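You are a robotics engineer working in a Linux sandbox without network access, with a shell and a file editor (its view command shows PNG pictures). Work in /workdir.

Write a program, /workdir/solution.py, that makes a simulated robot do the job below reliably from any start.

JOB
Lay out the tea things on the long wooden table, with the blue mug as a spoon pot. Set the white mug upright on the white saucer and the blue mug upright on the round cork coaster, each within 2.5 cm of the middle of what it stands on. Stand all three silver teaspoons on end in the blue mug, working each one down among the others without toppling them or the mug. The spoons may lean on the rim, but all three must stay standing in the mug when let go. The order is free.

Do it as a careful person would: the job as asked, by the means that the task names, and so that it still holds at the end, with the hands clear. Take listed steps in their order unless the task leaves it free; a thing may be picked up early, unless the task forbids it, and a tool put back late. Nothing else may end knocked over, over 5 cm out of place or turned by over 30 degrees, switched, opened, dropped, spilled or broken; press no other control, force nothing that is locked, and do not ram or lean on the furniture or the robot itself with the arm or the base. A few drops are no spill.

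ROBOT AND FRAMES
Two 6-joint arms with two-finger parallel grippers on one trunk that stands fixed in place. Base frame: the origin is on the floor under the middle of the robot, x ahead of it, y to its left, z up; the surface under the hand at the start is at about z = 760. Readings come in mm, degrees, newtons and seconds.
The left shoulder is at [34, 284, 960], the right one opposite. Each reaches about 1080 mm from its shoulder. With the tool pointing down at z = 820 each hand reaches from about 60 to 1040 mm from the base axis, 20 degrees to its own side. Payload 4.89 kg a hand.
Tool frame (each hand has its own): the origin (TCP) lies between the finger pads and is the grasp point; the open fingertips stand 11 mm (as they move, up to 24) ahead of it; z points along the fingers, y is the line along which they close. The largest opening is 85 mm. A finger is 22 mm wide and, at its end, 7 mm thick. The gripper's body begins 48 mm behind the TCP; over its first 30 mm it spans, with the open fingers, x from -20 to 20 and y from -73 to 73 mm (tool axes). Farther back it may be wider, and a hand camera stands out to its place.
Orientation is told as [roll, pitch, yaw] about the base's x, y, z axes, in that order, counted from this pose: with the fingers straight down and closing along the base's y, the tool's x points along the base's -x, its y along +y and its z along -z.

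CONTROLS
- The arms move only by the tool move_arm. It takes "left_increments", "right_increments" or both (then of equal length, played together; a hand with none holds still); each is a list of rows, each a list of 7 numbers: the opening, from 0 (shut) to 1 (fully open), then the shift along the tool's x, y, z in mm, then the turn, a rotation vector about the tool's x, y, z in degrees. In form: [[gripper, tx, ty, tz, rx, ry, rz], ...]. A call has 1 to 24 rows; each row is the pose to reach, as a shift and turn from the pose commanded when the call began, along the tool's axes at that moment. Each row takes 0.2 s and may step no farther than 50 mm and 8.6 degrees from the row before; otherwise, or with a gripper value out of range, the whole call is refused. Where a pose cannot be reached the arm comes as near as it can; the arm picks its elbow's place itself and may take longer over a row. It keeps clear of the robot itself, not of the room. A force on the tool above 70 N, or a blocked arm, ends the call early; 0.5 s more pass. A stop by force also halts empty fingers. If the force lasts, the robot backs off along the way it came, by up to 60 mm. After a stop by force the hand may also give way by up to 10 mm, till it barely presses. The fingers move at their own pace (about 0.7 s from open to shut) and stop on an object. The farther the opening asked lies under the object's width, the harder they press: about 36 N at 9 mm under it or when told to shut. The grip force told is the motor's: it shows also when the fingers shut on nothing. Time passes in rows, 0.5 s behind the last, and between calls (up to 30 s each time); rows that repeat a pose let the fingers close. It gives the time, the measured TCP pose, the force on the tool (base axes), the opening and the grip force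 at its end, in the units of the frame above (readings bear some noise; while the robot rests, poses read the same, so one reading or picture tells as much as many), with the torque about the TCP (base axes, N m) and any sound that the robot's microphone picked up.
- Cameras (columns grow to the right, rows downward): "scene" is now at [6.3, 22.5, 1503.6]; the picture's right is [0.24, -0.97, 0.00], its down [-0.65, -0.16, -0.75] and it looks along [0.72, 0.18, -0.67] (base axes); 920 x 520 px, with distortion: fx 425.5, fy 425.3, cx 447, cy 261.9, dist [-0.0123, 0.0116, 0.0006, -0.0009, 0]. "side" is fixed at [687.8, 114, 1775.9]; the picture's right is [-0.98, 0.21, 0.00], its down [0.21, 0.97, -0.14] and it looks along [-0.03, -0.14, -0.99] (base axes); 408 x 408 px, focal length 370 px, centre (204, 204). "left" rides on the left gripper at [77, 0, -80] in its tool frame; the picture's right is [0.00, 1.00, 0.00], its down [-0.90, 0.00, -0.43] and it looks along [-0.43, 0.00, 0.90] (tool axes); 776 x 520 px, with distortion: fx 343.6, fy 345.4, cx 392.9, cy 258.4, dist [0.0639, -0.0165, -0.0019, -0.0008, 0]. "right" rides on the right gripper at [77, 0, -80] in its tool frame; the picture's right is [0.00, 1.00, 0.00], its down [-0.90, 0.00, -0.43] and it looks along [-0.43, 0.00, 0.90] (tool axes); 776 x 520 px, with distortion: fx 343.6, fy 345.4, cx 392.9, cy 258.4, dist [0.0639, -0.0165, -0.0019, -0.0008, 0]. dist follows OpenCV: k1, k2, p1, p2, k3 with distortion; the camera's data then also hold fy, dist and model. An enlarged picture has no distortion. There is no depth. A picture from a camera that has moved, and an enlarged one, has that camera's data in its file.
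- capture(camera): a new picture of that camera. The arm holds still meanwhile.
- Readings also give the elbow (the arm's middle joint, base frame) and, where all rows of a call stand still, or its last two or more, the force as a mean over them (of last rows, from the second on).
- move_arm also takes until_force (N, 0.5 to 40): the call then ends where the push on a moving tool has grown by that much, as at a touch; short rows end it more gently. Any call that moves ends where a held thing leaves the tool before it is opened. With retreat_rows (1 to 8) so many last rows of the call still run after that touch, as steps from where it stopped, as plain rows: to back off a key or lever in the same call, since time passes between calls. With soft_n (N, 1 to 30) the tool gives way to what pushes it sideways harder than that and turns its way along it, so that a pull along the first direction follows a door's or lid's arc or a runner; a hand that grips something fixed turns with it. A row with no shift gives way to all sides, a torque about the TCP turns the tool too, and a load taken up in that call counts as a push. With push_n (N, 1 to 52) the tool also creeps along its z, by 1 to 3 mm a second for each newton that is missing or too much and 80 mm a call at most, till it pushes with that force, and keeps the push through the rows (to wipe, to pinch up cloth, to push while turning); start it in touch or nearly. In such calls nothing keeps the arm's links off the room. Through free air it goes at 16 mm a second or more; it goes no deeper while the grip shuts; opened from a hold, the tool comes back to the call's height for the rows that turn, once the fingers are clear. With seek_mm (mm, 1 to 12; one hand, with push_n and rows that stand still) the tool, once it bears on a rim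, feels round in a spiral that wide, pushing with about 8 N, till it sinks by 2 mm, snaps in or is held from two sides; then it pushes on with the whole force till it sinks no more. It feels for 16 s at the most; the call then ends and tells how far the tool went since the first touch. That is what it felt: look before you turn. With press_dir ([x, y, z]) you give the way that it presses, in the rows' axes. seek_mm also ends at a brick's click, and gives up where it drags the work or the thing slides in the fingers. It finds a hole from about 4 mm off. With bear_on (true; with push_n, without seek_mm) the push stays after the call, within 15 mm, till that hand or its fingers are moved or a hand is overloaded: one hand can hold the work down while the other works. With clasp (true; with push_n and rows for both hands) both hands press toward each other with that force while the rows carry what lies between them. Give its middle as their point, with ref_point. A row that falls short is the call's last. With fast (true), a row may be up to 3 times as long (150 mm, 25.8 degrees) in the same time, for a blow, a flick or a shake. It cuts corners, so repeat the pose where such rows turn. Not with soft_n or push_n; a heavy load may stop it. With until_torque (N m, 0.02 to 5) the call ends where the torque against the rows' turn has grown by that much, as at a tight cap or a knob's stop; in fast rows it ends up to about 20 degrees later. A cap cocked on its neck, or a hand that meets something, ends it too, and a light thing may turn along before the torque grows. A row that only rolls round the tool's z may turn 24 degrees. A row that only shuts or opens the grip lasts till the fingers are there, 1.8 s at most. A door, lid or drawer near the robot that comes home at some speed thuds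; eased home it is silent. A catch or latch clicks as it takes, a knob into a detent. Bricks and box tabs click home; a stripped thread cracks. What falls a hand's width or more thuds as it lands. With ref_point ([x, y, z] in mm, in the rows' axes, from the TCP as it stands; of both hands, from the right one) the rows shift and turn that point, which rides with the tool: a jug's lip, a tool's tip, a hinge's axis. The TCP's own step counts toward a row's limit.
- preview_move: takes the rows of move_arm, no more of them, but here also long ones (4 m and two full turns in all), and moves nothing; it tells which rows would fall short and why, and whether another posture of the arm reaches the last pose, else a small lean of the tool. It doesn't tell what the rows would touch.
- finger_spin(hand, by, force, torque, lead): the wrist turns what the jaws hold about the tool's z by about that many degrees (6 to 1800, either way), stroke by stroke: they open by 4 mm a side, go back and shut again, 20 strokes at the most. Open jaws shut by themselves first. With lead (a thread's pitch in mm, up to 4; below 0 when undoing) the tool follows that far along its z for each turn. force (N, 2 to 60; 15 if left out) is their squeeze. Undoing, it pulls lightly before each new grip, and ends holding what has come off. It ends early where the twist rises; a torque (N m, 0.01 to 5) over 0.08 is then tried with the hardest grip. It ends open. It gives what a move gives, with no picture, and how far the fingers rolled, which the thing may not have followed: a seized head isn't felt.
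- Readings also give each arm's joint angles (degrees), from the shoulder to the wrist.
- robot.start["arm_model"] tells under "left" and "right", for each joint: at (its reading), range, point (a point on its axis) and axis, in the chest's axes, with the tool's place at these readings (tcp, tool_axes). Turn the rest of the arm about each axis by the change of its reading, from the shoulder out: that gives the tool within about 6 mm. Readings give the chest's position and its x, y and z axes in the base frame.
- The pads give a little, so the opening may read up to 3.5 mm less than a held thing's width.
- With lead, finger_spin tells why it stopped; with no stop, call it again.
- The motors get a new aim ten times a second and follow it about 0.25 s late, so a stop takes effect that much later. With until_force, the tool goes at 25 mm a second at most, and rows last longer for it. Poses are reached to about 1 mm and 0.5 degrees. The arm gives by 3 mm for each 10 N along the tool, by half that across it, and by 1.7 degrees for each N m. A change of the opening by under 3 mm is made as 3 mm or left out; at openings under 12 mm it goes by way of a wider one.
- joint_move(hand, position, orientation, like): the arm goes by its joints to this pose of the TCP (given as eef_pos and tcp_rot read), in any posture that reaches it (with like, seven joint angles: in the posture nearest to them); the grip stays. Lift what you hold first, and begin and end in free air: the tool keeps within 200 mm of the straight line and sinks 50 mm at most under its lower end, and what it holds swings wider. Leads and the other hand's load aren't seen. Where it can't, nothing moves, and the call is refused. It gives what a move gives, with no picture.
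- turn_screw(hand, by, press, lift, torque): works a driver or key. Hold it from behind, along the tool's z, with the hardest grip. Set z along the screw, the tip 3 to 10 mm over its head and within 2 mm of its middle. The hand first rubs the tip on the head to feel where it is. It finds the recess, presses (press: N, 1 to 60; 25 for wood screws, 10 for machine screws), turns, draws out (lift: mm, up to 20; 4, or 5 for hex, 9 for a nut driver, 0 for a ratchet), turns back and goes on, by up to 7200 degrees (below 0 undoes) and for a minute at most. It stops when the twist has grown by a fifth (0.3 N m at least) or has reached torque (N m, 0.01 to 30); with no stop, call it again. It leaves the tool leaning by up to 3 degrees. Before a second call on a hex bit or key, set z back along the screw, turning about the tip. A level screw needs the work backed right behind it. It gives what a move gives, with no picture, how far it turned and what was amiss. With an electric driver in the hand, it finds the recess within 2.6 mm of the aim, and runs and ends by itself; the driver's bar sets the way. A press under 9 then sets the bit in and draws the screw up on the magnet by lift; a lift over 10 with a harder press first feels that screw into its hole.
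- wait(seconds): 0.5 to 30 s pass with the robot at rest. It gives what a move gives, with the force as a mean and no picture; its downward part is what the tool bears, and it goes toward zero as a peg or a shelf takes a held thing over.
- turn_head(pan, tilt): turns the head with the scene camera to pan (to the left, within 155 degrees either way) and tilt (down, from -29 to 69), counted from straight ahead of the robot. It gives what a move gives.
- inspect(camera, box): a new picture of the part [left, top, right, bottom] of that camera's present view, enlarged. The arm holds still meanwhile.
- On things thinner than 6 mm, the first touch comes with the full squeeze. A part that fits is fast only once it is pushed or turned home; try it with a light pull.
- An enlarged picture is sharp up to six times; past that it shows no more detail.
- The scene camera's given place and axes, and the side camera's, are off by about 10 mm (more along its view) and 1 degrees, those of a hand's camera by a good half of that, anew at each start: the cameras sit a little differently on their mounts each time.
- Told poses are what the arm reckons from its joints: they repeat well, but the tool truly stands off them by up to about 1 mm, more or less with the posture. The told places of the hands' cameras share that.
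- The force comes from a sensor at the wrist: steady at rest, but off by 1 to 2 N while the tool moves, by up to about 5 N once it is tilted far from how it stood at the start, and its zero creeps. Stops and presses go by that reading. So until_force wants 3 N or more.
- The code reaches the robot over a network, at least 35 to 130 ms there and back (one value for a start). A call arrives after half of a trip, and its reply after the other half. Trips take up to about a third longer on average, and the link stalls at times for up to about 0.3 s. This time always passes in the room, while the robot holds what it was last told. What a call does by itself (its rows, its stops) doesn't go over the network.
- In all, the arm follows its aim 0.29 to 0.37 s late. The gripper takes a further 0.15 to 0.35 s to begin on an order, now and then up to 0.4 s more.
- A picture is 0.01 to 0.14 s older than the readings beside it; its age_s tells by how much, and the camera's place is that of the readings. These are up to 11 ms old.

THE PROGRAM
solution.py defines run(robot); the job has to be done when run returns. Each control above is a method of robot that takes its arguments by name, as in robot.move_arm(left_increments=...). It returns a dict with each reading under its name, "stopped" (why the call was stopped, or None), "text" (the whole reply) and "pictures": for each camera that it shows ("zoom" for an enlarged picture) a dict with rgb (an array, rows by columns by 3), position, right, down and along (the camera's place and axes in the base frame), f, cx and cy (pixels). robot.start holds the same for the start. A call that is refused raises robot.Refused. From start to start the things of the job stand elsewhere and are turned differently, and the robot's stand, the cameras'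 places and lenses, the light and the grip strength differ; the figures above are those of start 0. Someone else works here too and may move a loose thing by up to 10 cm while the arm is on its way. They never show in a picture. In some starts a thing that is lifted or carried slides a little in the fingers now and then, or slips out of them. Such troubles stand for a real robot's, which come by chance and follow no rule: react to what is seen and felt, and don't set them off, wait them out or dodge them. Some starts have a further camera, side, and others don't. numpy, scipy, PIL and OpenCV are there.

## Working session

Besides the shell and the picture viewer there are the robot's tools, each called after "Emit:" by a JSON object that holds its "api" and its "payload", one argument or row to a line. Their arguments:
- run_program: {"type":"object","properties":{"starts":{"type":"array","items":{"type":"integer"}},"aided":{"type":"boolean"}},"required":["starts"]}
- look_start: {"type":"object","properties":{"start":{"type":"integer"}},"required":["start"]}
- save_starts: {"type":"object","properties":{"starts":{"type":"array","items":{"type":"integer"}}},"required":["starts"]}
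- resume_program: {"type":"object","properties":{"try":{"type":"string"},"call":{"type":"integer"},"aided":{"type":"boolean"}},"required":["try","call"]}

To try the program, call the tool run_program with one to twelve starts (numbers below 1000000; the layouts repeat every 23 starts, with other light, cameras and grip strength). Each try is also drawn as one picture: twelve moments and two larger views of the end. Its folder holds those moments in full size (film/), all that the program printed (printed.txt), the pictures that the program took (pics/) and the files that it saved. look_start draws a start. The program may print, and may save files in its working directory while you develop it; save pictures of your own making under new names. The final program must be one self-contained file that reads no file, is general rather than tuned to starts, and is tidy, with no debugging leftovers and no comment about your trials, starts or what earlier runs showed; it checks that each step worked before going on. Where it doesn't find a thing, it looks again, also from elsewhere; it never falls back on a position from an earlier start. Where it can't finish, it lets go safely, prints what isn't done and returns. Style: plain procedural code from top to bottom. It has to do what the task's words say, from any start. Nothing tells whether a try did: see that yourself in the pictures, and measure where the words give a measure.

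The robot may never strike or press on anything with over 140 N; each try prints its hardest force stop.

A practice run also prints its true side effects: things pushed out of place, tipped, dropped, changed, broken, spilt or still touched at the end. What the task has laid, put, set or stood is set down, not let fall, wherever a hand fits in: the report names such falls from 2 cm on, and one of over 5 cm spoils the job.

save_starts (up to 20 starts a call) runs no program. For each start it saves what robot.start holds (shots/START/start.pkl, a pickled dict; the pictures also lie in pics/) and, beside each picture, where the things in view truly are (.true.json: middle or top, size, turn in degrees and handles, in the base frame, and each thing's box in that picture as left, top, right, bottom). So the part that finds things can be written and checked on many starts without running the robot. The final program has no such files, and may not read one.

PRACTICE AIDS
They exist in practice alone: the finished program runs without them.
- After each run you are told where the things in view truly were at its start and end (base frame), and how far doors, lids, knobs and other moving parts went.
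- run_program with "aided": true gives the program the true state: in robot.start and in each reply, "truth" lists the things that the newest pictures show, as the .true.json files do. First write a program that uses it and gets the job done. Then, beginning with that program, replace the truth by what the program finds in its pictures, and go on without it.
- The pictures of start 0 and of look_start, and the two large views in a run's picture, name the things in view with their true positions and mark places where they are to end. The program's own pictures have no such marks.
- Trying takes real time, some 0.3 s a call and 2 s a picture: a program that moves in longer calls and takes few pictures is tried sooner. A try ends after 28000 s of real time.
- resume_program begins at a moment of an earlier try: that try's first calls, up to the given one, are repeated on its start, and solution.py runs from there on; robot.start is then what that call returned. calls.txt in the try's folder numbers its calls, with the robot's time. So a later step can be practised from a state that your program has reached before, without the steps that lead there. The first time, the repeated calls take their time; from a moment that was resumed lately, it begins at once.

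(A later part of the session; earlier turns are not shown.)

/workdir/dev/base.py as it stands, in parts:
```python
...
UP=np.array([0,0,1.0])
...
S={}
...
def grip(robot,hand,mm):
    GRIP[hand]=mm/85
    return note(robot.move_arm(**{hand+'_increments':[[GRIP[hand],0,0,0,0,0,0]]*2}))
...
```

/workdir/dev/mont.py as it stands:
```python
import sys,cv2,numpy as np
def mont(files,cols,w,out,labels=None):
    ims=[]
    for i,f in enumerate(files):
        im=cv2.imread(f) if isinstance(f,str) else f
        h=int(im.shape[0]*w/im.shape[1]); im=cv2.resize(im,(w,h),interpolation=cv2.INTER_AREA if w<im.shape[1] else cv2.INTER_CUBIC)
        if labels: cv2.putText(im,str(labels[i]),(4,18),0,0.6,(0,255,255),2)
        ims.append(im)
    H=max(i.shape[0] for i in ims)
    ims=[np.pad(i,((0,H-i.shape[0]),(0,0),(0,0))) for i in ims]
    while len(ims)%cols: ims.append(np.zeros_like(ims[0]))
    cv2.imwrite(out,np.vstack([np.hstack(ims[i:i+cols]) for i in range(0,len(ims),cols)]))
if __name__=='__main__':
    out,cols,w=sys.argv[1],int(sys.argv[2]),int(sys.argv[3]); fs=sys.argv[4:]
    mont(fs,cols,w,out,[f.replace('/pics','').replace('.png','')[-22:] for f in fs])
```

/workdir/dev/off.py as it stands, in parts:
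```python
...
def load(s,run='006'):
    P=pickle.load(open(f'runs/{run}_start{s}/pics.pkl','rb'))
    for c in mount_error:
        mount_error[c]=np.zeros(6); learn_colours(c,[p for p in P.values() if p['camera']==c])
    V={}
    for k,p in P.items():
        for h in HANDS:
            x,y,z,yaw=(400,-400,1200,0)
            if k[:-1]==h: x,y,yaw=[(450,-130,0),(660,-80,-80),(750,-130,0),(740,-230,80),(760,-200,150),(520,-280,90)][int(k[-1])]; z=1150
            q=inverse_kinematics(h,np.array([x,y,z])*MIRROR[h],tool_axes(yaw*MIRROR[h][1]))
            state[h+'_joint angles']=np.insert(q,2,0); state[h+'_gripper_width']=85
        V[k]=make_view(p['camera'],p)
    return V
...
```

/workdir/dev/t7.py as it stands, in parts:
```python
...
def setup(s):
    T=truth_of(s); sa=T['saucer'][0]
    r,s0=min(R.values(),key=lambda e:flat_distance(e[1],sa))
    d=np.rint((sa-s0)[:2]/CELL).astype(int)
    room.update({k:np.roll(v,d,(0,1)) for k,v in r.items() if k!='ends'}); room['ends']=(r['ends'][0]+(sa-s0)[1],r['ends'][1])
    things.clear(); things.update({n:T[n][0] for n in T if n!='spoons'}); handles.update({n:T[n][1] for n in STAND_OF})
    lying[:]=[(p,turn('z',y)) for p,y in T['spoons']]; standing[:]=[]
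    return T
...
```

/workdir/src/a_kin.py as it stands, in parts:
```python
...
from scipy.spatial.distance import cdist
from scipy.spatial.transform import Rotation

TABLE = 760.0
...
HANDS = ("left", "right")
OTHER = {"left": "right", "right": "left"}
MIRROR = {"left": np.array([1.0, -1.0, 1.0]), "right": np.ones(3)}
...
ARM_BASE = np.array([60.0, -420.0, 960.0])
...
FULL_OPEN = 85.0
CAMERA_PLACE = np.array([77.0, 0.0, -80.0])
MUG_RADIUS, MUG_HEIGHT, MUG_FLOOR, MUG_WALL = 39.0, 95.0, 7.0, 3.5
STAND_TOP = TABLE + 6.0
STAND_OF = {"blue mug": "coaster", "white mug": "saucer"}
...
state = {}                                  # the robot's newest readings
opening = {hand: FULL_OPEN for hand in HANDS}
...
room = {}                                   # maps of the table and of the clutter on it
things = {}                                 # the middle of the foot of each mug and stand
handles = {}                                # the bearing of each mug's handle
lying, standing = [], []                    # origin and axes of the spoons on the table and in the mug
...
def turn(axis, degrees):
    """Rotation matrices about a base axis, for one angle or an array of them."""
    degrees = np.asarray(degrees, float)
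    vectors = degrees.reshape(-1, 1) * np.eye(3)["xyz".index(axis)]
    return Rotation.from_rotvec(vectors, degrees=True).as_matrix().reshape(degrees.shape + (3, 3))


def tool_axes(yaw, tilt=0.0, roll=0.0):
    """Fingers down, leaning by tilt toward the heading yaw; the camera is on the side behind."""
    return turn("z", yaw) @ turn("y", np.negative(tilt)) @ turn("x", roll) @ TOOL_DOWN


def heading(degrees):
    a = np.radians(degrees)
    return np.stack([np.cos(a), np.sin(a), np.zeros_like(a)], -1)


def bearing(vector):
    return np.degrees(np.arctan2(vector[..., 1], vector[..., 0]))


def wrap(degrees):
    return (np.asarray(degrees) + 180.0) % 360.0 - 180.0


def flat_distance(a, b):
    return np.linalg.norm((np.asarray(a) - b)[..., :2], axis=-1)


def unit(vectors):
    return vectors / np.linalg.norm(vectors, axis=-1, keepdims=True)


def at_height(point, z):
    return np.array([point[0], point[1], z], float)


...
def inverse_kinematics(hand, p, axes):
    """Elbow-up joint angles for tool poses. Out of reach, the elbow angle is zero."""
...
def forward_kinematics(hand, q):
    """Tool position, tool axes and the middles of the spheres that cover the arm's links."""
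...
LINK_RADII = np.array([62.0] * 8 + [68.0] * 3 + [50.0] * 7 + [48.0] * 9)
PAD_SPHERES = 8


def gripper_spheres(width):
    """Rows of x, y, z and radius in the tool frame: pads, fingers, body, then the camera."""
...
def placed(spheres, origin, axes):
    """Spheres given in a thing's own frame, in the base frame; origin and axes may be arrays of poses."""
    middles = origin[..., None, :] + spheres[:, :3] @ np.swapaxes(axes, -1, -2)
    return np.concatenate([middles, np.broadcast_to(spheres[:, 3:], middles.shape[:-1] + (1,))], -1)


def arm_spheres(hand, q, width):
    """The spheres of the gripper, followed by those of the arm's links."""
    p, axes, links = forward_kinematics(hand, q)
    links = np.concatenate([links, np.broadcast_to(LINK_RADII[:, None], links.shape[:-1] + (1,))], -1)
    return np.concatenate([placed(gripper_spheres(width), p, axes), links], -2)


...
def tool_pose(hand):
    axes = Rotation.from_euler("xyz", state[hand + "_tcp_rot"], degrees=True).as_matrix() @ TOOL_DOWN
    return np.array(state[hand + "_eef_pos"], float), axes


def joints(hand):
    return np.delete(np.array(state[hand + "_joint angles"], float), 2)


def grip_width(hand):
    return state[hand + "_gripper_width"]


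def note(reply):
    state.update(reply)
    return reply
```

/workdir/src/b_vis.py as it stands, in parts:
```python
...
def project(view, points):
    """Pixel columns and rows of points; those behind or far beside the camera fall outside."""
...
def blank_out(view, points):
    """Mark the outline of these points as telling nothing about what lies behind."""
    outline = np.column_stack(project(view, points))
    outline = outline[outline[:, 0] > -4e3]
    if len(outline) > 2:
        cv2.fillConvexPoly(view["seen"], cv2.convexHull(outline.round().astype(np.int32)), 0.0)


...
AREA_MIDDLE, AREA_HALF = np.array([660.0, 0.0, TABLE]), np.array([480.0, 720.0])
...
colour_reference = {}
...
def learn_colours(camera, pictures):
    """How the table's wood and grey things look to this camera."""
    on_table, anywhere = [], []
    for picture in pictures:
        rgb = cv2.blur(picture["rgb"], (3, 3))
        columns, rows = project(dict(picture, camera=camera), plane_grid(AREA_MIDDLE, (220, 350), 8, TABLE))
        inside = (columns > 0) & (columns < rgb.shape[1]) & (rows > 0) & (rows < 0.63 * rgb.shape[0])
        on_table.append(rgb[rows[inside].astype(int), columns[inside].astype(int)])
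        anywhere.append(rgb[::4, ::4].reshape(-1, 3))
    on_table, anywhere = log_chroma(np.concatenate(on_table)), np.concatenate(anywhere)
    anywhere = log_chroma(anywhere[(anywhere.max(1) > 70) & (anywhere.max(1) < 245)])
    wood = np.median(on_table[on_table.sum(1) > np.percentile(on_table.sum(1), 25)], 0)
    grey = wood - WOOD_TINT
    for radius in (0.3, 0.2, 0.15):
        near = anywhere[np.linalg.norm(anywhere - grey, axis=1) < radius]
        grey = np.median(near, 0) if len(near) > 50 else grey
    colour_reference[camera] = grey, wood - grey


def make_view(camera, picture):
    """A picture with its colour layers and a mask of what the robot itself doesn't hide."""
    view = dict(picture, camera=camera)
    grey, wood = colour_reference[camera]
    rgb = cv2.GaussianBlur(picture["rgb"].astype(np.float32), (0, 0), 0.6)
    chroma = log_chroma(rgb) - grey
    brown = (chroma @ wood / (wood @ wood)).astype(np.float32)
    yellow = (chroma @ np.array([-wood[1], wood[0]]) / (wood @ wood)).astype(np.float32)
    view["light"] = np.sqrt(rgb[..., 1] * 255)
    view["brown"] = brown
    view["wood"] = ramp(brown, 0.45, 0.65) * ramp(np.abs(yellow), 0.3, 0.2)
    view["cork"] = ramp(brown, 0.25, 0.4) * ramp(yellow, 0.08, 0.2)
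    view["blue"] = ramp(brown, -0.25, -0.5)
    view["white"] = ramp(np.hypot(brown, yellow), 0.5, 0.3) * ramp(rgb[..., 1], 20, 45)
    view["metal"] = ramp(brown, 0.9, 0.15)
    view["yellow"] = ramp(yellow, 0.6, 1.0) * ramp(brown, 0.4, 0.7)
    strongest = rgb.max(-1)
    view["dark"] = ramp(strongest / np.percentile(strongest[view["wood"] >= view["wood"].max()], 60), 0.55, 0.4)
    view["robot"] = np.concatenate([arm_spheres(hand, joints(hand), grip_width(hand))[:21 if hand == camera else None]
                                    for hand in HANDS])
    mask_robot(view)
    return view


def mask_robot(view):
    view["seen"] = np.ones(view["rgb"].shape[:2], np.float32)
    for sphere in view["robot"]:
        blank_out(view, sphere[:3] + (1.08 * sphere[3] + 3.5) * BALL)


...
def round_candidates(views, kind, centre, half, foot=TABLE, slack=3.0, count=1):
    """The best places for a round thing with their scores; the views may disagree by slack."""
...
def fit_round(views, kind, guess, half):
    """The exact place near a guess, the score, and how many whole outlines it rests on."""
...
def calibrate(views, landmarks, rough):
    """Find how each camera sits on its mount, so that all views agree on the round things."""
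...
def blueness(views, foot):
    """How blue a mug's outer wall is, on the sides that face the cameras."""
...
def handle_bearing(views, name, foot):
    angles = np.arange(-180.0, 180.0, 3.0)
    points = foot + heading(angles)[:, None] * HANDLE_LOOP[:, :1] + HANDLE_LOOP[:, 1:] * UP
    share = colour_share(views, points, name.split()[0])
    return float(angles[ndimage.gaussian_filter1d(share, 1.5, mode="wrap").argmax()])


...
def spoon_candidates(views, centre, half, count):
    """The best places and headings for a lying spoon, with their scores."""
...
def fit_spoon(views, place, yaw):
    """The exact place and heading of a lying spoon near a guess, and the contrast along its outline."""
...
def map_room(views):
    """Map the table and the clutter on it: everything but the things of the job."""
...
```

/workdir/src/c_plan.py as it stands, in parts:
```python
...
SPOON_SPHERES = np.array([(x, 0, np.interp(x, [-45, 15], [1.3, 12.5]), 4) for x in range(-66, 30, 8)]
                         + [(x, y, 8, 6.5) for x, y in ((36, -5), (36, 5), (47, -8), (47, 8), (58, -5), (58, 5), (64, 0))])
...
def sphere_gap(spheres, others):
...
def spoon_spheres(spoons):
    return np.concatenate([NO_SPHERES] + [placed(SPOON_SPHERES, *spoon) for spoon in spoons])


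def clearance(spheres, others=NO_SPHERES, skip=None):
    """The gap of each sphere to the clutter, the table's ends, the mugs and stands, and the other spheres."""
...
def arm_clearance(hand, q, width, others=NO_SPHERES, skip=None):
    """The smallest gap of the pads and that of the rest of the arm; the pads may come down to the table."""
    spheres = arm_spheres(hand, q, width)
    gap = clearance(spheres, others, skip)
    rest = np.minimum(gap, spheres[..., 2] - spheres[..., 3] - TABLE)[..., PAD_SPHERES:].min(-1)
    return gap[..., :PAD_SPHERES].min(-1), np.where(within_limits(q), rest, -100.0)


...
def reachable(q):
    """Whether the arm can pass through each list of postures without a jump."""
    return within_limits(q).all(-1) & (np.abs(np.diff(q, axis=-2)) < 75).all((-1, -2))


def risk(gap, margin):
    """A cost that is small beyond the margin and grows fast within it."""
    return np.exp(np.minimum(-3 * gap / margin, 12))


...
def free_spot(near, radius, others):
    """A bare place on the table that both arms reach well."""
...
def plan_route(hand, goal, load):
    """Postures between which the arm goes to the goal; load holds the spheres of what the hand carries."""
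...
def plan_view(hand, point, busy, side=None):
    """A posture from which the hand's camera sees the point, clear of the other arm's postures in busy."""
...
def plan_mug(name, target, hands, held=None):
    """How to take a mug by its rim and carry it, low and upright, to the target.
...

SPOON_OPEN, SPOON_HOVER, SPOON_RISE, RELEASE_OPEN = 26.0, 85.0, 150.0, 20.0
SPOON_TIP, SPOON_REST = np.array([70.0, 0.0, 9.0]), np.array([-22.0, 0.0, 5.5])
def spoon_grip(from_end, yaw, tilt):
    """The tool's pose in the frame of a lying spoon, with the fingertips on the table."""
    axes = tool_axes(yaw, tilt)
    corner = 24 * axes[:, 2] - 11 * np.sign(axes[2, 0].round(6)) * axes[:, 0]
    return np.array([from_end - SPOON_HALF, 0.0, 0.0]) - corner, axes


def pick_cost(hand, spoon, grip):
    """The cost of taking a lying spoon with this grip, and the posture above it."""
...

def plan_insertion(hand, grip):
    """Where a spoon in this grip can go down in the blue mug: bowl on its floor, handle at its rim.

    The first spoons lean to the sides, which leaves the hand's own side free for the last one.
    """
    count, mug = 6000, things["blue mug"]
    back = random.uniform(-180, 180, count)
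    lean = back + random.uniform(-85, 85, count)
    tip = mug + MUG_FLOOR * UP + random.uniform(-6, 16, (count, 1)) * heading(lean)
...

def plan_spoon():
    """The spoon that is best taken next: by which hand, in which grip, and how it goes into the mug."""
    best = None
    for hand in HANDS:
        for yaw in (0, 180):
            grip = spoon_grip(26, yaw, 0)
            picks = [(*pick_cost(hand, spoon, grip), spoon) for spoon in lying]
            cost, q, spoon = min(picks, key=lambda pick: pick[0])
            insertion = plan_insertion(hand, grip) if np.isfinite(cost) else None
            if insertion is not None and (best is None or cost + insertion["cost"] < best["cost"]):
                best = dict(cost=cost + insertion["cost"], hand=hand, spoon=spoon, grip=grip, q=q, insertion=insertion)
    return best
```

```bash
cd /workdir; cat > dev/t8.py <<'EOF'
__name__='x'
exec(open('dev/t7.py').read())
T=setup(0)
for n in STAND_OF: things[n]=at_height(things[STAND_OF[n]],STAND_TOP)
handles['blue mug']=0
for hand in HANDS:
  for yaw in (0,180):
    g=spoon_grip(26,yaw,0); print(hand,yaw,g[0],[pick_cost(hand,s,g)[0] for s in lying], plan_insertion(hand,g) is None)
hand='left'; mug=things['blue mug']
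for back in (120,155,190):
 for lam in (12,20):
  for yaw in (0,180):
    g=spoon_grip(26,yaw,0); F=turn('z',back+180)@turn('y',90-lam); o=mug+7*UP+10*heading(back)-F@SPOON_TIP
    p=o+F@g[0]; q=inverse_kinematics(hand,p,F@g[1]); S=arm_spheres(hand,q,20); c=np.minimum(clearance(S),S[:,2]-S[:,3]-760); i=c[8:].argmin()+8
    print(back,lam,yaw,p,q,i,c[i].round(),S[i],inverse_kinematics(hand,p+150*UP,F@g[1]))
EOF
python dev/t8.py
```

```text
left 0 [-44.   0.  24.] [np.float64(0.1685003533029903), np.float64(0.1632502834909925), np.float64(0.1632770839653492)] True
left 180 [-44.   0.  24.] [np.float64(0.1685003533029903), np.float64(0.1632502834909925), np.float64(0.1632770839653492)] True
right 0 [-44.   0.  24.] [inf, np.float64(0.16325152571489177), inf] True
right 180 [-44.   0.  24.] [inf, np.float64(0.16325152571489177), inf] True
120 12 0 [897.5  10.5 887.6] [ 26.   86.1   0.   10.5 123.2  -8. ] 53 30.0 [727.2 -17.4 905.9  48. ] [ 26.   78.5   0.    2.9 123.2  -8. ]
120 12 180 [897.5  10.5 887.6] [ 26.   86.1   0.   10.5 123.2 172. ] 26 21.0 [691.3  44.7 805.8  24. ] [ 26.   78.5   0.    2.9 123.2 172. ]
120 20 0 [889.6  24.2 885.3] [ 25.2  84.7   0.   18.6 122.4 -13.4] 24 28.0 [719.2  32.  852.5  23. ] [ 25.2  76.8   0.   10.7 122.4 -13.4]
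120 20 180 [889.6  24.2 885.3] [ 25.2  84.7   0.   18.6 122.4 166.6] 26 6.0 [718.6  33.  814.9  24. ] [ 25.2  76.8   0.   10.7 122.4 166.6]
155 12 0 [889.8   2.  887.6] [19.8 86.2  0.   8.2 95.1 -1.1] 51 27.0 [823.5   0.6 921.7  48. ] [19.8 78.8  0.   0.8 95.1 -1.1]
155 12 180 [889.8   2.  887.6] [ 19.8  86.2   0.    8.2  95.1 178.9] 26 20.0 [683.2  66.1 803.9  24. ] [ 19.8  78.8   0.    0.8  95.1 178.9]
155 20 0 [875.4   8.7 885.3] [19.7 84.7  0.  14.8 95.  -1.8] 24 44.0 [711.5  56.  849.6  23. ] [19.7 77.1  0.   7.2 95.  -1.8]
155 20 180 [875.4   8.7 885.3] [ 19.7  84.7   0.   14.8  95.  178.2] 26 23.0 [710.4  56.5 811.9  24. ] [ 19.7  77.1   0.    7.2  95.  178.2]
190 12 0 [888.3  -9.3 887.6] [13.3 86.1  0.   9.1 67.3  5.1] 51 50.0 [868.5 101.4 923.6  48. ] [13.3 78.4  0.   1.4 67.3  5.1]
190 12 180 [888.3  -9.3 887.6] [  13.3   86.1    0.     9.1   67.3 -174.9] 26 22.0 [716.   74.5 805.9  24. ] [  13.3   78.4    0.     1.4   67.3 -174.9]
190 20 0 [872.6 -12.1 885.3] [13.8 84.6  0.  16.3 67.7  8.6] 23 47.0 [722.8  64.  844.8  23. ] [13.8 76.7  0.   8.4 67.7  8.6]
190 20 180 [872.6 -12.1 885.3] [  13.8   84.6    0.    16.3   67.7 -171.4] 26 31.0 [742.   67.3 814.7  24. ] [  13.8   76.7    0.     8.4   67.7 -171.4]
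```

```bash
cd /workdir; cat > dev/t8.py <<'EOF'
exec(open('dev/off.py').read())
from scipy.optimize import differential_evolution
g=spoon_grip(26,0,0); G=gripper_spheres(20)[:-2]; mug=np.zeros(3)
HM=float(sys.argv[1])
def build(x):
    h,phi,f,l=x
    tip=np.stack([f,l,0*f+7],-1); rim=95*UP+30.5*heading(phi)
    along=unit(tip-rim); across=unit(np.cross(heading(h+180),along)); chord=SPOON_TIP-SPOON_REST
    F=np.stack([along,across,np.cross(along,across)],-1)@turn('y',np.degrees(np.arctan2(chord[2],chord[0])))
    o=tip-F@SPOON_TIP
    slip=np.abs(wrap(bearing(rim-tip)-phi)); fwd=np.degrees(np.arcsin(F[:,2,2]))
    return o,F,slip,fwd
def pg(a,b): return (np.linalg.norm(a[:,:,None,:3]-b[:,None,:,:3],axis=-1)-a[:,:,None,3]-b[:,None,:,3]).min((1,2))
def f(X,show=False):
    S=[build(X[4*i:4*i+4]) for i in range(3)]; gaps=[]; sp=[placed(SPOON_SPHERES,o,F) for o,F,_,_ in S]
    for i,(o,F,slip,fwd) in enumerate(S):
        wall=35.5-(np.hypot(sp[i][:,-7:,0],sp[i][:,-7:,1])+6.5).max(1)
        gr=placed(G,o+F@g[0],F@g[1]); r=np.hypot(gr[...,0],gr[...,1])
        rimgap=(np.hypot(np.maximum(np.abs(r-37.25)-1.75,0),np.maximum(gr[...,2]-95,0))-gr[...,3]).min(1)
        gaps+=[wall+2,(24-slip)*0.7,(fwd-5),rimgap+3]
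        for j in range(i):
            gaps.append(np.min([pg(sp[i]+[0,0,z,0],sp[j]) for z in (0,8,16,25,40,60,80)],0)+2)
            gaps.append(np.min([pg(gr+[0,0,z,0],sp[j]) for z in (0,15)],0)*0.7)
    gaps=np.array(gaps)
    if show: print(gaps[:,0], [(s[2].round(),s[3].round()) for s in S])
    return np.log(np.exp(-gaps/2).sum(0))
for seed in (0,1):
    r=differential_evolution(f,[(-HM,HM),(-110,110),(-28,24),(-22,22)]*3,vectorized=True,updating='deferred',seed=seed,maxiter=260,popsize=12,polish=False,strategy='currenttobest1bin',recombination=0.9)
    print(r.fun,r.x.reshape(3,4)); f(r.x[:,None],True)
EOF
timeout 280 python dev/t8.py 5 > dev/o1.txt & timeout 280 python dev/t8.py 30 > dev/o2.txt; wait; cat dev/o1.txt dev/o2.txt
```

```text
-0.1827974248290939 [[ -5.   -8.2  13.4  -0.5]
 [  5.   53.7  -2.3   5.7]
 [  4.8 -67.2 -17.6   6.1]]
[10.8 13.4  3.8 12.8 12.6  9.2  6.3  9.3  4.3  7.9 15.4  4.3  7.3  3.3 14.2  9.   4.1 23.5] [(array([5.]), array([9.])), (array([11.]), array([11.])), (array([18.]), array([12.]))]
0.06950222164306431 [[ -5.   -4.5  14.5   1.4]
 [  5.  -64.3 -17.1   3.8]
 [  4.7  55.5  -0.2  10.1]]
[ 9.8 10.6  3.3 13.  16.4  3.9  8.1  3.8 14.6  8.7  8.9  6.5  4.6 11.   3.6  7.4  3.3 20.1] [(array([9.]), array([8.])), (array([18.]), array([13.])), (array([15.]), array([10.]))]
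-0.3500123146201341 [[ 29.6  11.7  13.2  -0.8]
 [-29.4 -67.3  -1.4 -10. ]
 [ -8.9  62.7 -15.4  -2.6]]
[ 8.7  9.1  4.4 12.7  9.3  7.4  5.7 11.2  4.7 12.5 17.2  4.6  6.5  4.5  8.8  6.8  4.9 25.3] [(array([11.]), array([9.])), (array([13.]), array([11.])), (array([17.]), array([12.]))]
-0.3501643348094355 [[-28.9  -9.5  13.2   1. ]
 [ 29.8  67.8  -1.4  10. ]
 [  9.8 -60.9 -15.6   2.5]]
[ 8.6  9.8  4.2 12.6  9.3  7.7  5.6 11.2  4.6 12.5 17.4  4.8  6.8  4.3  8.8  6.8  5.1 25. ] [(array([10.]), array([9.])), (array([13.]), array([11.])), (array([17.]), array([12.]))]
```

```bash
cd /workdir; python - <<'EOF'
s=open('src/c_plan.py').read()
i=s.index('def plan_insertion'); j=s.index('def plan_spoon')
s=s[:i]+'''def leaning_spoon(facing, lean, ahead, aside):
    """Origin and axes of a spoon with its tip on the blue mug's floor and its handle at the rim.

    The hand points toward facing and the handle leans toward lean; ahead and aside place the tip.
    """
    mug = things["blue mug"]
    tip = mug + MUG_FLOOR * UP + ahead[:, None] * heading(lean) + aside[:, None] * heading(lean + 90)
    along = unit(tip - (mug + MUG_HEIGHT * UP + 30.5 * heading(lean)))
    across = unit(np.cross(along, heading(facing)))
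    chord = SPOON_TIP - SPOON_REST
    axes = np.stack([along, across, np.cross(along, across)], -1) @ turn("y", np.degrees(np.arctan2(chord[2], chord[0])))
    return tip - axes @ SPOON_TIP, axes


def insertion_cost(hand, grip, choices):
    """The cost of each way to stand a spoon in the mug, and the postures from above it to the release."""
    mug, (facing, lean, ahead, aside) = things["blue mug"], choices.T
    origins, frames = leaning_spoon(facing, lean, ahead, aside)
    p, axes = origins + frames @ grip[0], frames @ grip[1]
    rises = np.array([SPOON_RISE, 80, 50, 30, 15, 0])[:, None] * UP
    path = np.concatenate([p[:, None] + rises, (p - 35 * axes[..., 2])[:, None] + rises[[-1, 1]]], 1)
    q = inverse_kinematics(hand, path, np.repeat(axes[:, None], path.shape[1], 1))
    earlier = spoon_spheres(standing)
    pads, rest = (gap.min(1) for gap in arm_clearance(hand, q, RELEASE_OPEN, np.concatenate([earlier, spoon_spheres(lying)])))
    spoon = placed(SPOON_SPHERES, origins[:, None] + np.linspace(90, 0, 10)[:, None] * UP, frames[:, None])
    among = sphere_gap(spoon, earlier).min((1, 2))
    wall = MUG_RADIUS - MUG_WALL - (flat_distance(spoon[:, -1, -7:, :3], mug) + spoon[:, -1, -7:, 3]).max(1)
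    upright = np.degrees(np.arccos(-frames[:, 2, 0]))
    sliding = np.degrees(np.arctan2(np.abs(aside), 30.5 - ahead))
    cost = 6 * (risk(pads + 2, 10) + risk(rest, 15) + risk(wall, 5)) + 5 * risk(among, 12)
    cost += risk(upright - 9, 6) + risk(28 - sliding, 14) + 2 * risk(q[..., 2].min(1) - JOINT_LOW[2], 15)
    # The bowls stand one behind the other, the first on the far side; the later handles go to either side.
    tips = origins + frames @ SPOON_TIP
    if not standing:
        cost += np.abs(ahead - 13) / 3 + np.abs(wrap(lean - facing)) / 20
        cost += np.abs(wrap(lean - bearing(mug - ARM_BASE * MIRROR[hand]))) / 40
    elif len(standing) == 1:
        first = bearing(-standing[0][1][:, 0])
        cost += np.abs(np.abs(wrap(lean - first)) - 62) / 15 + np.abs((tips - mug) @ heading(first) + 2) / 4
    cost += 100.0 * ((pads < -3) | (rest < 2) | ~reachable(q))
    insertion_cost.gaps = np.column_stack([pads, rest, among, wall, upright, sliding])
    return cost, q


def plan_insertion(hand, grip):
    """Where a spoon in this grip goes down in the blue mug with the most room."""
    count = 500
    facing = bearing(things["blue mug"] - ARM_BASE * MIRROR[hand]) + random.uniform(-100, 100, count)
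    choices = np.column_stack([facing, facing + random.uniform(-85, 85, count),
                               random.uniform(-20, 16, count), random.uniform(-14, 14, count)])
    for spread, keep in ((1.0, 25), (0.6, 12), (0.3, 6), (0.15, 3)):
        best = choices[insertion_cost(hand, grip, choices)[0].argsort()[:keep]]
        nudge = random.normal(0, spread * np.array([14, 14, 6, 5]), (250, 4))
        choices = np.concatenate([best, best[random.integers(keep, size=250)] + nudge])
        choices[:, 2] = np.clip(choices[:, 2], -22, 17)
    cost, q = insertion_cost(hand, grip, choices)
    i = cost.argmin()
    origin, frame = (part[i] for part in leaning_spoon(*choices.T))
    return dict(cost=cost[i], q=q[i], spoon=(origin, frame), gaps=np.r_[insertion_cost.gaps[i], choices[i]]) if cost[i] < 100 else None


'''+s[j:]
s=s.replace("SPOON_RISE, RELEASE_OPEN = 26.0, 85.0, 150.0","SPOON_RISE, RELEASE_OPEN = 26.0, 85.0, 115.0")
open('src/c_plan.py','w').write(s)
EOF
python dev/t7.py 0 1 2 3 4 5 6 7 8 9 10 11 > dev/o1.txt & python dev/t7.py 12 13 14 15 16 17 18 19 20 21 22 > dev/o2.txt; wait; cat dev/o1.txt dev/o2.txt | grep -v white | paste - - | cut -c1-220
```

```text
0 coaster 907 -6 3	   l1 c3.2 8 12 994 13 13 1 -26 -26 7 0;   l0 c6.1 5 9 5 9 19 23 -25 -89 -0 -13;   l0 c7.3 8 11 1 4 13 29 13 54 9 12; t 6
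1 coaster 883 -52 3	   l1 c3.3 8 12 994 13 13 2 -35 -35 7 1;   l1 c6.2 5 9 4 9 19 22 -42 -100 1 -12;   l0 c7.0 9 9 1 4 12 26 12 52 10 10; t 7
2 coaster 920 -8 3	   l1 c3.5 9 11 994 13 13 0 -39 -39 7 -0;   l1 c6.0 5 9 5 9 19 24 -37 -100 1 -13;   l1 c6.7 8 10 1 5 13 27 1 43 9 11; t 6
3 coaster 864 48 3	   l0 c4.0 8 12 994 11 13 10 7 5 7 -4;   l0 c5.8 6 9 5 8 17 25 17 78 3 13;   l1 c9.2 2 7 1 7 24 30 34 -28 -6 -21; t 5
4 coaster 872 105 3	   l0 c3.4 9 12 994 11 11 5 -63 -63 10 -2;   l1 c4.8 6 9 6 9 17 21 -59 5 2 11;   l0 c6.0 2 8 4 9 23 28 21 97 -5 19; t 4
5 coaster 940 -4 3	   l1 c3.3 8 12 994 13 13 4 -26 -26 7 2;   l0 c6.5 5 8 4 10 19 22 -39 -93 -1 -12;   l1 c9.5 2 7 2 8 24 31 -72 -147 -6 -22; t 5
6 coaster 946 -20 3	   l1 c3.9 8 11 994 7 12 21 -57 -43 9 8;   l1 c5.3 7 10 5 7 16 25 -66 -126 5 -12;   l1 c6.2 7 10 1 5 15 27 -42 9 7 12; t 5
7 coaster 850 22 3	   l0 c4.0 9 12 994 12 13 3 8 8 7 -1;   l0 c5.8 5 9 5 9 18 23 11 73 1 13;   l1 c9.6 6 7 -0 6 17 28 -22 -49 4 -14; t 5
8 coaster 347 31 3	   r0 c3.3 9 13 994 7 12 19 80 65 10 -7;   r1 c5.1 10 11 4 5 10 18 136 161 13 6;   r0 c2.1 8 10 9 6 13 17 126 257 12 6; t 9
9 coaster 906 53 3	   l1 c3.3 8 11 994 12 13 4 -25 -23 7 2;   l1 c6.9 5 8 4 9 19 23 -15 35 0 13;   l0 c6.2 9 11 1 4 12 26 -66 -110 11 -10; t 7
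10 coaster 872 -111 3	   l1 c3.4 8 11 994 12 13 4 -41 -41 7 2;   l0 c5.8 6 9 5 8 18 24 -46 -108 2 -13;   l0 c6.8 8 11 1 5 14 28 -2 38 9 12; t 6
11 coaster 897 -24 3	   l1 c3.2 9 10 994 12 13 1 -28 -28 7 1;   l0 c6.1 5 8 5 9 19 22 -34 -91 0 -12;   l0 c7.0 8 11 0 5 13 26 14 54 9 10; t 6
12 coaster 895 123 3	   l0 c4.0 8 12 994 12 12 6 24 23 8 -2;   l0 c5.6 5 9 5 9 18 22 29 92 1 12;   l1 c7.4 8 10 0 5 14 27 2 -45 8 -11; t 7
13 coaster 914 -22 3	   l1 c3.2 9 11 994 13 13 1 -27 -28 7 -0;   l0 c6.3 5 9 5 9 19 23 -22 34 1 13;   l1 c8.2 9 11 1 4 12 27 -72 -116 11 -10; t 8
14 coaster 837 230 3	   r1 c3.9 8 11 994 11 13 10 18 24 7 4;   l1 c6.7 5 9 6 9 19 25 36 -34 0 -14;   NO SPOON [('980 233', 119)]
 t 6	15 coaster 896 -12 3
   l1 c3.2 9 11 994 13 13 0 -27 -27 7 0;   l0 c6.4 6 9 4 8 18 24 -22 38 2 13;   l0 c6.0 9 10 2 4 12 27 -70 -116 11 -10; t 6	16 coaster 918 8 3
   l1 c3.5 9 13 994 10 11 11 -69 -68 10 4;   l1 c5.1 5 9 7 10 19 21 -73 -140 0 -11;   l1 c7.1 8 11 0 5 13 26 -40 -2 9 11; t 6	17 coaster 919 1 3
   l1 c3.3 8 12 994 13 13 1 -26 -27 7 -0;   l1 c6.2 5 9 5 9 18 24 -24 -88 1 -13;   l0 c6.9 8 9 1 4 13 28 12 55 9 12; t 6	18 coaster 695 191 3
   r1 c3.7 8 12 994 12 13 4 27 28 7 2;   l1 c5.7 5 9 6 9 19 25 30 -38 1 -13;   NO SPOON [('685 337', 89)]	 t 5
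19 coaster 911 -62 3	   l1 c3.2 8 12 994 13 13 0 -30 -30 7 -0;   l1 c6.1 5 9 5 9 19 23 -30 33 0 13;   l1 c7.7 8 10 0 5 14 28 -53 -98 7 -12; t 6
20 coaster 928 51 3	   l1 c3.5 8 12 994 12 13 6 -36 -34 7 2;   l0 c6.0 5 9 6 9 19 24 -36 -102 -0 -14;   l1 c7.1 8 11 0 5 14 27 -3 40 9 11; t 6
21 coaster 896 25 3	   l1 c3.3 8 13 994 13 13 3 -25 -25 6 1;   l1 c6.5 5 8 5 9 19 23 -35 -91 -1 -13;   l0 c7.4 9 10 0 4 12 27 20 60 10 10; t 6
22 coaster 950 38 3	   l1 c3.4 9 10 994 12 13 2 -27 -26 7 1;   l1 c6.5 5 8 4 9 18 22 -16 35 0 12;   l0 c7.2 9 11 1 4 12 27 -65 -109 10 -10; t 6
```

```bash
cd /workdir; df -h . | tail -1; ls runs/006_start1 runs/006_start1/pics | head -20; cat > src/d_move.py <<'EOF'
# ---------------------------------------------------------------- moving

def send(robot, hand, positions, axes, **guards):
    """Take the tool through these poses. Tells why it stopped short, or None."""
    for first in range(0, len(positions), 24):
        p, frame = tool_pose(hand)
        shifts = (positions[first:first + 24] - p) @ frame
        turns = Rotation.from_matrix(frame.T @ axes[first:first + 24]).as_rotvec(degrees=True)
        rows = np.column_stack([np.full(len(shifts), opening[hand] / FULL_OPEN), shifts, turns])
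        if note(robot.move_arm(**{hand + "_increments": rows.tolist()}, **guards))["stopped"]:
            return state["stopped"]
    return None


def glide(robot, hand, positions, axes=None, step=25.0, **guards):
    """Go in straight lines through one or more poses, by about step mm a row."""
    p, frame = tool_pose(hand)
    positions = np.vstack([p, positions])
    axes = np.broadcast_to(frame if axes is None else axes, (len(positions) - 1, 3, 3))
    frames = Rotation.from_matrix(np.concatenate([frame[None], axes]))
    lengths = np.maximum(np.linalg.norm(np.diff(positions, axis=0), axis=1) / step,
                         np.degrees((frames[:-1].inv() * frames[1:]).magnitude()) / 4)
    marks = np.r_[0, np.cumsum(np.ceil(lengths + 1e-6))]
    rows = np.arange(1, marks[-1] + 1)
    return send(robot, hand, np.column_stack([np.interp(rows, marks, part) for part in positions.T]),
                Slerp(marks, frames)(rows).as_matrix(), **guards)


def swing(robot, hand, postures, step=42.0):
    """Go through these postures, with the joints turning evenly between them."""
    corners = np.vstack([joints(hand), postures])
    q = np.concatenate([np.linspace(a, b, 400) for a, b in zip(corners, corners[1:])])
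    p, axes, _ = forward_kinematics(hand, q)
    frames = Rotation.from_matrix(axes)
    lengths = np.maximum(np.linalg.norm(np.diff(p, axis=0), axis=1) / step,
                         np.degrees((frames[:-1].inv() * frames[1:]).magnitude()) / (step / 6))
    total = np.cumsum(lengths)
    rows = np.minimum(np.searchsorted(total, np.linspace(0, total[-1], int(total[-1]) + 2)[1:]) + 1, len(q) - 1)
    return send(robot, hand, p[rows], axes[rows])


def travel(robot, hand, goal, load=NO_SPHERES):
    """Go to a posture by a clear route. Tells whether the arm got there."""
    for _ in range(3):
        corners = plan_route(hand, goal, load)
        if corners is not None:
            stopped = swing(robot, hand, corners[1:], 28.0 if len(load) else 42.0)
            return not stopped and np.abs(joints(hand) - goal).max() < 8
    return False


def set_grip(robot, hand, width):
    opening[hand] = width
    note(robot.move_arm(**{hand + "_increments": [[width / FULL_OPEN, 0, 0, 0, 0, 0, 0]] * 2}))


def lower(robot, hand, p, beyond, step=2.0):
    """Go straight down until something is touched, at most beyond mm under p. Tells the height over p."""
    glide(robot, hand, p - beyond * UP, step=step, until_force=3.0)
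    return tool_pose(hand)[0][2] - p[2]


def rise(robot, hand, height, **guards):
    return glide(robot, hand, tool_pose(hand)[0] + height * UP, **guards)


def holds(hand):
    return opening[hand] == 0 and 1.5 < grip_width(hand) < 16


def high_posture(hand, x, y, z, yaw):
    """The posture for a pose with the fingers down, given for the right hand and mirrored for the left."""
    return inverse_kinematics(hand, np.array([x, y, z]) * MIRROR[hand], tool_axes(yaw * MIRROR[hand][1]))


def park(robot, hand):
    """Take a hand out of the way, high up on its own side."""
    goal = high_posture(hand, 400, -350, 1200, 0)
    if np.abs(joints(hand) - goal).max() > 2 and not (room and travel(robot, hand, goal)):
        rise(robot, hand, max(1150 - tool_pose(hand)[0][2], 0))
        swing(robot, hand, goal)


# ---------------------------------------------------------------- looking

SURVEY_POSES = ((450, -130, 0), (660, -80, -80), (750, -130, 0), (740, -230, 80), (760, -200, 150), (520, -280, 90))
KIND_OF = {"white mug": "mug", "blue mug": "mug", "saucer": "saucer", "coaster": "coaster"}
MUG_OUTLINE = np.array([(*(MUG_RADIUS + 3) * heading(a)[:2], z) for a in range(0, 360, 20) for z in (2, MUG_HEIGHT + 3)])
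head = {}                                   # the head camera's whole picture, for aiming enlarged ones


def snap(robot, camera, box=None):
    """A picture, with the spheres of the robot as it stood."""
    if box is None:
        picture = robot.capture(camera=camera)["pictures"][camera]
    else:
        picture = robot.inspect(camera=camera, box=[int(edge) for edge in box])["pictures"]["zoom"]
    body = [arm_spheres(hand, joints(hand), grip_width(hand))[:FINGER_SPHERES if hand == camera else None] for hand in HANDS]
    return dict(picture, camera=camera, robot=np.concatenate(body))


def head_box(point, zoom):
    size = np.array(head["rgb"].shape[1::-1], float)
    corner = np.clip(np.ravel(project(head, point[None])) - size / zoom / 2, 0, size - size / zoom)
    return np.r_[corner, corner + size / zoom]


def look(robot, point):
    """Views of a point from the head and from each hand that has it in sight."""
    pictures = [snap(robot, "scene", head_box(point, 3.0))]
    for hand in HANDS:
        p, axes = tool_pose(hand)
        x, y, z = (point - p) @ axes - CAMERA_PLACE
        if 0 < z < 600 and -1.3 < x / z < 0.3 and abs(y / z) < 1.0:
            pictures.append(snap(robot, hand))
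    return [make_view(picture) for picture in pictures]


def watch(robot, hand, point, busy, side=None):
    """Set the idle hand where it sees the point and is out of the other arm's way."""
    busy = np.vstack([joints(OTHER[hand]), busy])
    goal = plan_view(hand, point, busy, side)
    opening[hand] = FULL_OPEN
    if goal is None or not travel(robot, hand, goal):
        park(robot, hand)


def without(views, names):
    """The views with the named mugs masked."""
    masked = [dict(view, seen=view["seen"].copy()) for view in views]
    for view in masked:
        for name in names:
            blank_out(view, things[name] + MUG_OUTLINE)
    return masked


def locate(views, name, reach):
    """Bring a mug's or stand's place up to date, if it shows within reach of where it was."""
    kind, guess = KIND_OF[name], things[name]
    if kind != "mug":
        views = without(views, [mug for mug in STAND_OF if mug in things])
    for attempt in range(2):
        place, score, shown = fit_round(views, kind, guess, 10)
        debug("locate", name, place, score, shown)
        if score > (0.6 if kind == "mug" else 0.45) and shown > 0.35 and flat_distance(place, guess) < 9:
            things[name] = place
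            return True
        guess = round_candidates(views, kind, things[name], reach, guess[2])[0][0]
    return False


def survey(robot):
    """Look over the whole table from many sides and find everything anew."""
    for hand in HANDS:
        opening[hand] = FULL_OPEN
        park(robot, hand)
    if not head:
        note(robot.turn_head(pan=0, tilt=50))
    head.update(snap(robot, "scene"))
    pictures = [dict(head), snap(robot, "scene", head_box(AREA_MIDDLE, 2.0))]
    for hand in HANDS:
        for x, y, yaw in SURVEY_POSES:
            swing(robot, hand, high_posture(hand, x, y, 1150, yaw))
            pictures.append(snap(robot, hand))
        swing(robot, hand, high_posture(hand, 400, -350, 1200, 0))
    first = not colour_reference
    if first:
        for camera in mount_error:
            learn_colours(camera, [picture for picture in pictures if picture["camera"] == camera])
    views = [make_view(picture) for picture in pictures]
    if first:
        near = [view for view in views if view["camera"] != "scene"]
        marks = [(kind, place) for kind, count in (("mug", 2), ("saucer", 1), ("coaster", 1))
                 for place, _ in round_candidates(near, kind, AREA_MIDDLE, AREA_HALF, slack=10, count=count)]
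        calibrate(views, calibrate(views, marks, rough=True), rough=False)
    find_all(views)


def find_all(views):
    things.clear()
    for guess, _ in round_candidates(views, "mug", AREA_MIDDLE, AREA_HALF, TABLE + 3, 5, count=2):
        place, score, _ = fit_round(views, "mug", guess, 8)
        if score > 0.6:
            things["blue mug" if blueness(views, place) > 0.4 else "white mug"] = place
    bare = without(views, list(things))
    for name in STAND_SIZE:
        guess = round_candidates(bare, name, AREA_MIDDLE, AREA_HALF)[0][0]
        place, score, _ = fit_round(bare, name, guess, 6)
        debug("survey", name, place, score)
        if score > 0.4:
            things[name] = place
    for name in set(STAND_OF) & set(things):
        raised = any(flat_distance(things[name], things[stand]) < 40 for stand in set(STAND_SIZE) & set(things))
        things[name] = fit_round(views, "mug", at_height(things[name], STAND_TOP if raised else TABLE), 5)[0]
        handles[name] = handle_bearing(views, name, things[name])
    lying.clear()
    for place, yaw, score in spoon_candidates(bare, AREA_MIDDLE, AREA_HALF - [40, 140], 4):
        place, yaw, contrast = fit_spoon(bare, place, yaw)
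        debug("spoon", place, yaw, score, contrast)
        if score > 0.42 and contrast > 0.32:
            lying.append((place, turn("z", yaw)))
    map_room(views)
    debug("things", things, handles)


EOF
cat > src/e_job.py <<'EOF'
# ---------------------------------------------------------------- the job

def on_stand(name):
    stand = STAND_OF[name]
    return name in things and stand in things and flat_distance(things[name], things[stand]) < 15


def carry_mug(robot, plan):
    """Carry the held mug to just over its target. Tells whether it is still in the hand."""
    glide(robot, plan["hand"], plan["p"][1:-1], plan["axes"][1:-1], step=18)
    return holds(plan["hand"])


def place_mug(robot, name):
    """Set a mug on its stand, or on the way to it where no one grip reaches both. Tells whether all went as planned."""
    stand, origin = STAND_OF[name], things[name]
    target = at_height(things[stand], STAND_TOP)
    plan = plan_mug(name, target, HANDS)
    if plan is None:
        stand, target = None, free_spot(target, 85, spoon_spheres(lying))
        plan = plan_mug(name, target, HANDS)
    if plan is None:
        return False
    hand = plan["hand"]
    debug("plan", name, hand, plan["cost"], plan["gaps"], plan["handle"])
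    park(robot, hand)
    watch(robot, OTHER[hand], target, np.vstack([plan["hover"], plan["q"][::2]]))
    opening[hand] = PINCH_OPEN
    if not travel(robot, hand, plan["hover"]):
        return False
    if not locate(look(robot, origin + MUG_HEIGHT * UP), name, 20) or flat_distance(things[name], origin) > 12:
        return False
    pinch = plan["p"][0] + things[name] - origin
    glide(robot, hand, pinch + (PINCH_HOVER - 22) * UP, plan["axes"][0])
    if lower(robot, hand, pinch, 0, step=4) > 4:
        return False
    set_grip(robot, hand, 0)
    debug("pinched", grip_width(hand))
    if not holds(hand):
        return False
    while True:
        if not carry_mug(robot, plan):
            return False
        things[name], handles[name] = target + plan["p"][-2] - plan["p"][-1], plan["handle"]
        if stand is None:
            break
        found = locate(look(robot, target), stand, 130)
        if found and flat_distance(things[stand], target) < 8:
            target = at_height(things[stand], STAND_TOP)
            break
        target = at_height(things[stand], STAND_TOP)
        plan = plan_mug(name, target, [hand], plan["held"]) if found else None
        if plan is None:
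            return False
    rest = plan["p"][-1] + (target - things[name]) * [1, 1, 0]
    glide(robot, hand, rest + 14 * UP, plan["axes"][-1], step=4, until_force=3.0)
    height = lower(robot, hand, rest, 10)
    debug("set down", height, grip_width(hand))
    set_grip(robot, hand, PINCH_OPEN - 4)
    rise(robot, hand, PINCH_HOVER, step=12)
    things[name] = target
    return locate(look(robot, target + MUG_HEIGHT * UP), name, 20)


def take_spoon(robot, hand, spoon, grip, hover):
    """Pick up a lying spoon. Tells whether the hand has it."""
    opening[hand] = 50.0
    if not travel(robot, hand, hover):
        return False
    place, yaw, contrast = fit_spoon(look(robot, spoon[0]), spoon[0], bearing(spoon[1][:, 0]))
    debug("hover", place - spoon[0], yaw - bearing(spoon[1][:, 0]), contrast)
    if contrast < 0.32:
        return False
    frame = turn("z", yaw)
    p = place + frame @ grip[0]
    opening[hand] = SPOON_OPEN
    glide(robot, hand, [p + 60 * UP, p + 55 * UP, p + 22 * UP], frame @ grip[1], step=10)
    height = lower(robot, hand, p, 8)
    if abs(height) > 3:
        debug("touch", height)
        return False
    rise(robot, hand, 1.0)
    set_grip(robot, hand, 0)
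    debug("gripped", height, grip_width(hand))
    lying[:] = [other for other in lying if other is not spoon]
    if holds(hand):
        rise(robot, hand, 35, step=10)
    return holds(hand)


def held_spheres(grip):
    """The spheres of a held spoon in the tool's frame."""
    return placed(SPOON_SPHERES, -grip[1].T @ grip[0], grip[1].T)


def stand_spoon(robot):
    """Stand one more spoon in the blue mug. Tells whether all went as planned."""
    plan = plan_spoon()
    if plan is None:
        debug("no spoon plan")
        return False
    hand, grip, insertion, mug = plan["hand"], plan["grip"], plan["insertion"], things["blue mug"]
    debug("plan spoon", hand, grip[1][0, 0], plan["cost"], insertion["gaps"])
    edge_on = insertion["spoon"][1][:, 1]
    edge_on = edge_on * np.sign(edge_on @ (ARM_BASE * MIRROR[OTHER[hand]] - mug))
    if np.abs(joints(hand) - plan["q"][0]).max() > 0 and not standing:
        park(robot, hand)
    watch(robot, OTHER[hand], mug + 130 * UP, np.vstack([plan["q"][::2], insertion["q"][[5, 6, 0]]]), unit(edge_on + UP))
    if not take_spoon(robot, hand, plan["spoon"], grip, plan["q"][0]):
        return False
    if not travel(robot, hand, insertion["q"][0], held_spheres(grip)) or not holds(hand):
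        return False
    if not locate(look(robot, mug + 130 * UP), "blue mug", 20):
        return False
    origin, frame = insertion["spoon"]
    origin = origin + things["blue mug"] - mug
    p, axes = origin + frame @ grip[0], frame @ grip[1]
    glide(robot, hand, p + SPOON_RISE * UP, axes)
    height = lower(robot, hand, p + 14 * UP, 0, step=4) + 14
    if height < 17:
        height = lower(robot, hand, p, 8)
    debug("inserted", height, grip_width(hand), state[hand + "_force"])
    set_grip(robot, hand, RELEASE_OPEN)
    away = tool_pose(hand)[0] - 35 * axes[:, 2]
    glide(robot, hand, [away, away + 80 * UP], step=10)
    standing.append((origin, frame))
    look(robot, mug + 110 * UP)
    return True


def let_go(robot):
    """Put down gently whatever a hand still holds, and take the hand up."""
    for hand in HANDS:
        p = tool_pose(hand)[0]
        if holds(hand):
            lower(robot, hand, at_height(p, TABLE), 0, step=3)
        if opening[hand] == 0:
            set_grip(robot, hand, SPOON_OPEN)
        if p[2] < TABLE + 170:
            rise(robot, hand, 70, step=12)


def run(robot):
    note(robot.start)
    survey(robot)
    for _ in range(12):
        if len(things) < 4:
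            went_well = False
        elif not on_stand("white mug"):
            went_well = place_mug(robot, "white mug")
        elif not on_stand("blue mug"):
            went_well = place_mug(robot, "blue mug")
        elif lying:
            went_well = stand_spoon(robot)
        else:
            break
        if not went_well:
            debug("SETBACK", state["stopped"])
            let_go(robot)
            survey(robot)
    survey(robot)
EOF
python - <<'EOF'
s=open('src/a_kin.py').read()
s=s.replace("import Rotation","import Rotation, Slerp").replace("PAD_SPHERES = 8\n","PAD_SPHERES, FINGER_SPHERES = 8, 21\n")
open('src/a_kin.py','w').write(s)
s=open('src/b_vis.py').read()
s=s.replace('def make_view(camera, picture):','def make_view(picture):').replace('''    view = dict(picture, camera=camera)
    grey, wood = colour_reference[camera]''','''    view = dict(picture)
    grey, wood = colour_reference[view["camera"]]''')
i=s.index('    view["robot"] = np.concatenate'); j=s.index('    mask_robot(view)\n    return view')
s=s[:i]+s[j:]
s=s.replace('project(dict(picture, camera=camera), plane_grid','project(picture, plane_grid')
open('src/b_vis.py','w').write(s)
s=open('dev/off.py').read()
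s=s.replace("V[k]=make_view(p['camera'],p)","p['robot']=np.concatenate([arm_spheres(h,joints(h),85)[:21 if h==p['camera'] else None] for h in HANDS]); V[k]=make_view(p)")
s+="def debug(*a): pass\n"
open('dev/off.py','w').write(s)
EOF
cat > dev/hook.py <<'EOF'


import pickle, traceback, time
np.set_printoptions(precision=1, suppress=True, linewidth=200)
LOG = []; CALLS = [0]; LAST = {}
def fmt(a):
    if isinstance(a, float): return f"{a:.2f}"
    if isinstance(a, (tuple, list)): return "(" + " ".join(fmt(x) for x in a) + ")"
    if isinstance(a, dict): return " ".join(f"{k}:{fmt(v)}" for k, v in a.items())
    return str(a)
def debug(*a):
    print(f"[{CALLS[0]} {state.get('clock')} p{len(LOG)}]", *[fmt(x) for x in a])
class Spy:
    def __init__(s, r): s.r = r; s.start = r.start; s.Refused = r.Refused
    def __getattr__(s, n):
        def f(**k):
            r = getattr(s.r, n)(**k); CALLS[0] += 1
            LAST["truth"] = r.get("truth")
            if r.get("stopped") and "as much as was asked" not in r["stopped"]: debug("STOP", r["stopped"][:150])
            if n in ("capture", "inspect"):
                LOG.append(dict(call=CALLS[0], truth=r.get("truth"), state={a: b for a, b in state.items() if a not in ("pictures", "text", "truth", "arm_model")},
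                                mount=dict(mount_error), things=dict(things), handles=dict(handles), lying=list(lying), standing=list(standing), opening=dict(opening)))
            return r
        return f
plain_snap = snap
def snap(robot, camera, box=None):
    p = plain_snap(robot, camera, box)
    LOG[-1]["picture"] = dict(p, rgb=cv2.imencode(".jpg", p["rgb"], [cv2.IMWRITE_JPEG_QUALITY, 98, cv2.IMWRITE_JPEG_SAMPLING_FACTOR, cv2.IMWRITE_JPEG_SAMPLING_FACTOR_444])[1])
    return p
plain_run = run
def run(robot):
    t = time.time()
    try: plain_run(Spy(robot))
    except Exception: traceback.print_exc(file=__import__("sys").stdout)
    pickle.dump(dict(log=LOG, colours=colour_reference, room={k: v for k, v in room.items() if k != "distance"}), open("log.pkl", "wb"))
    debug("end", time.time() - t)
EOF
cat > dev/build.sh <<'EOF'
#!/bin/sh
cd /workdir; cat src/*.py dev/hook.py "$@" > solution.py; python -m py_compile solution.py && python -m pyflakes solution.py 2>/dev/null | head; true
EOF
chmod +x dev/build.sh; dev/build.sh
```

```text
/dev/vda        252G  2.1G   80G   3% /
runs/006_start1:
calls.txt
film
film.png
pics
pics.pkl
printed.txt
solution.py

runs/006_start1/pics:
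000_left.json
000_left.png
000_right.json
000_right.png
000_scene.json
000_scene.png
000_side.json
000_side.png
007_scene.json
007_scene.png
```

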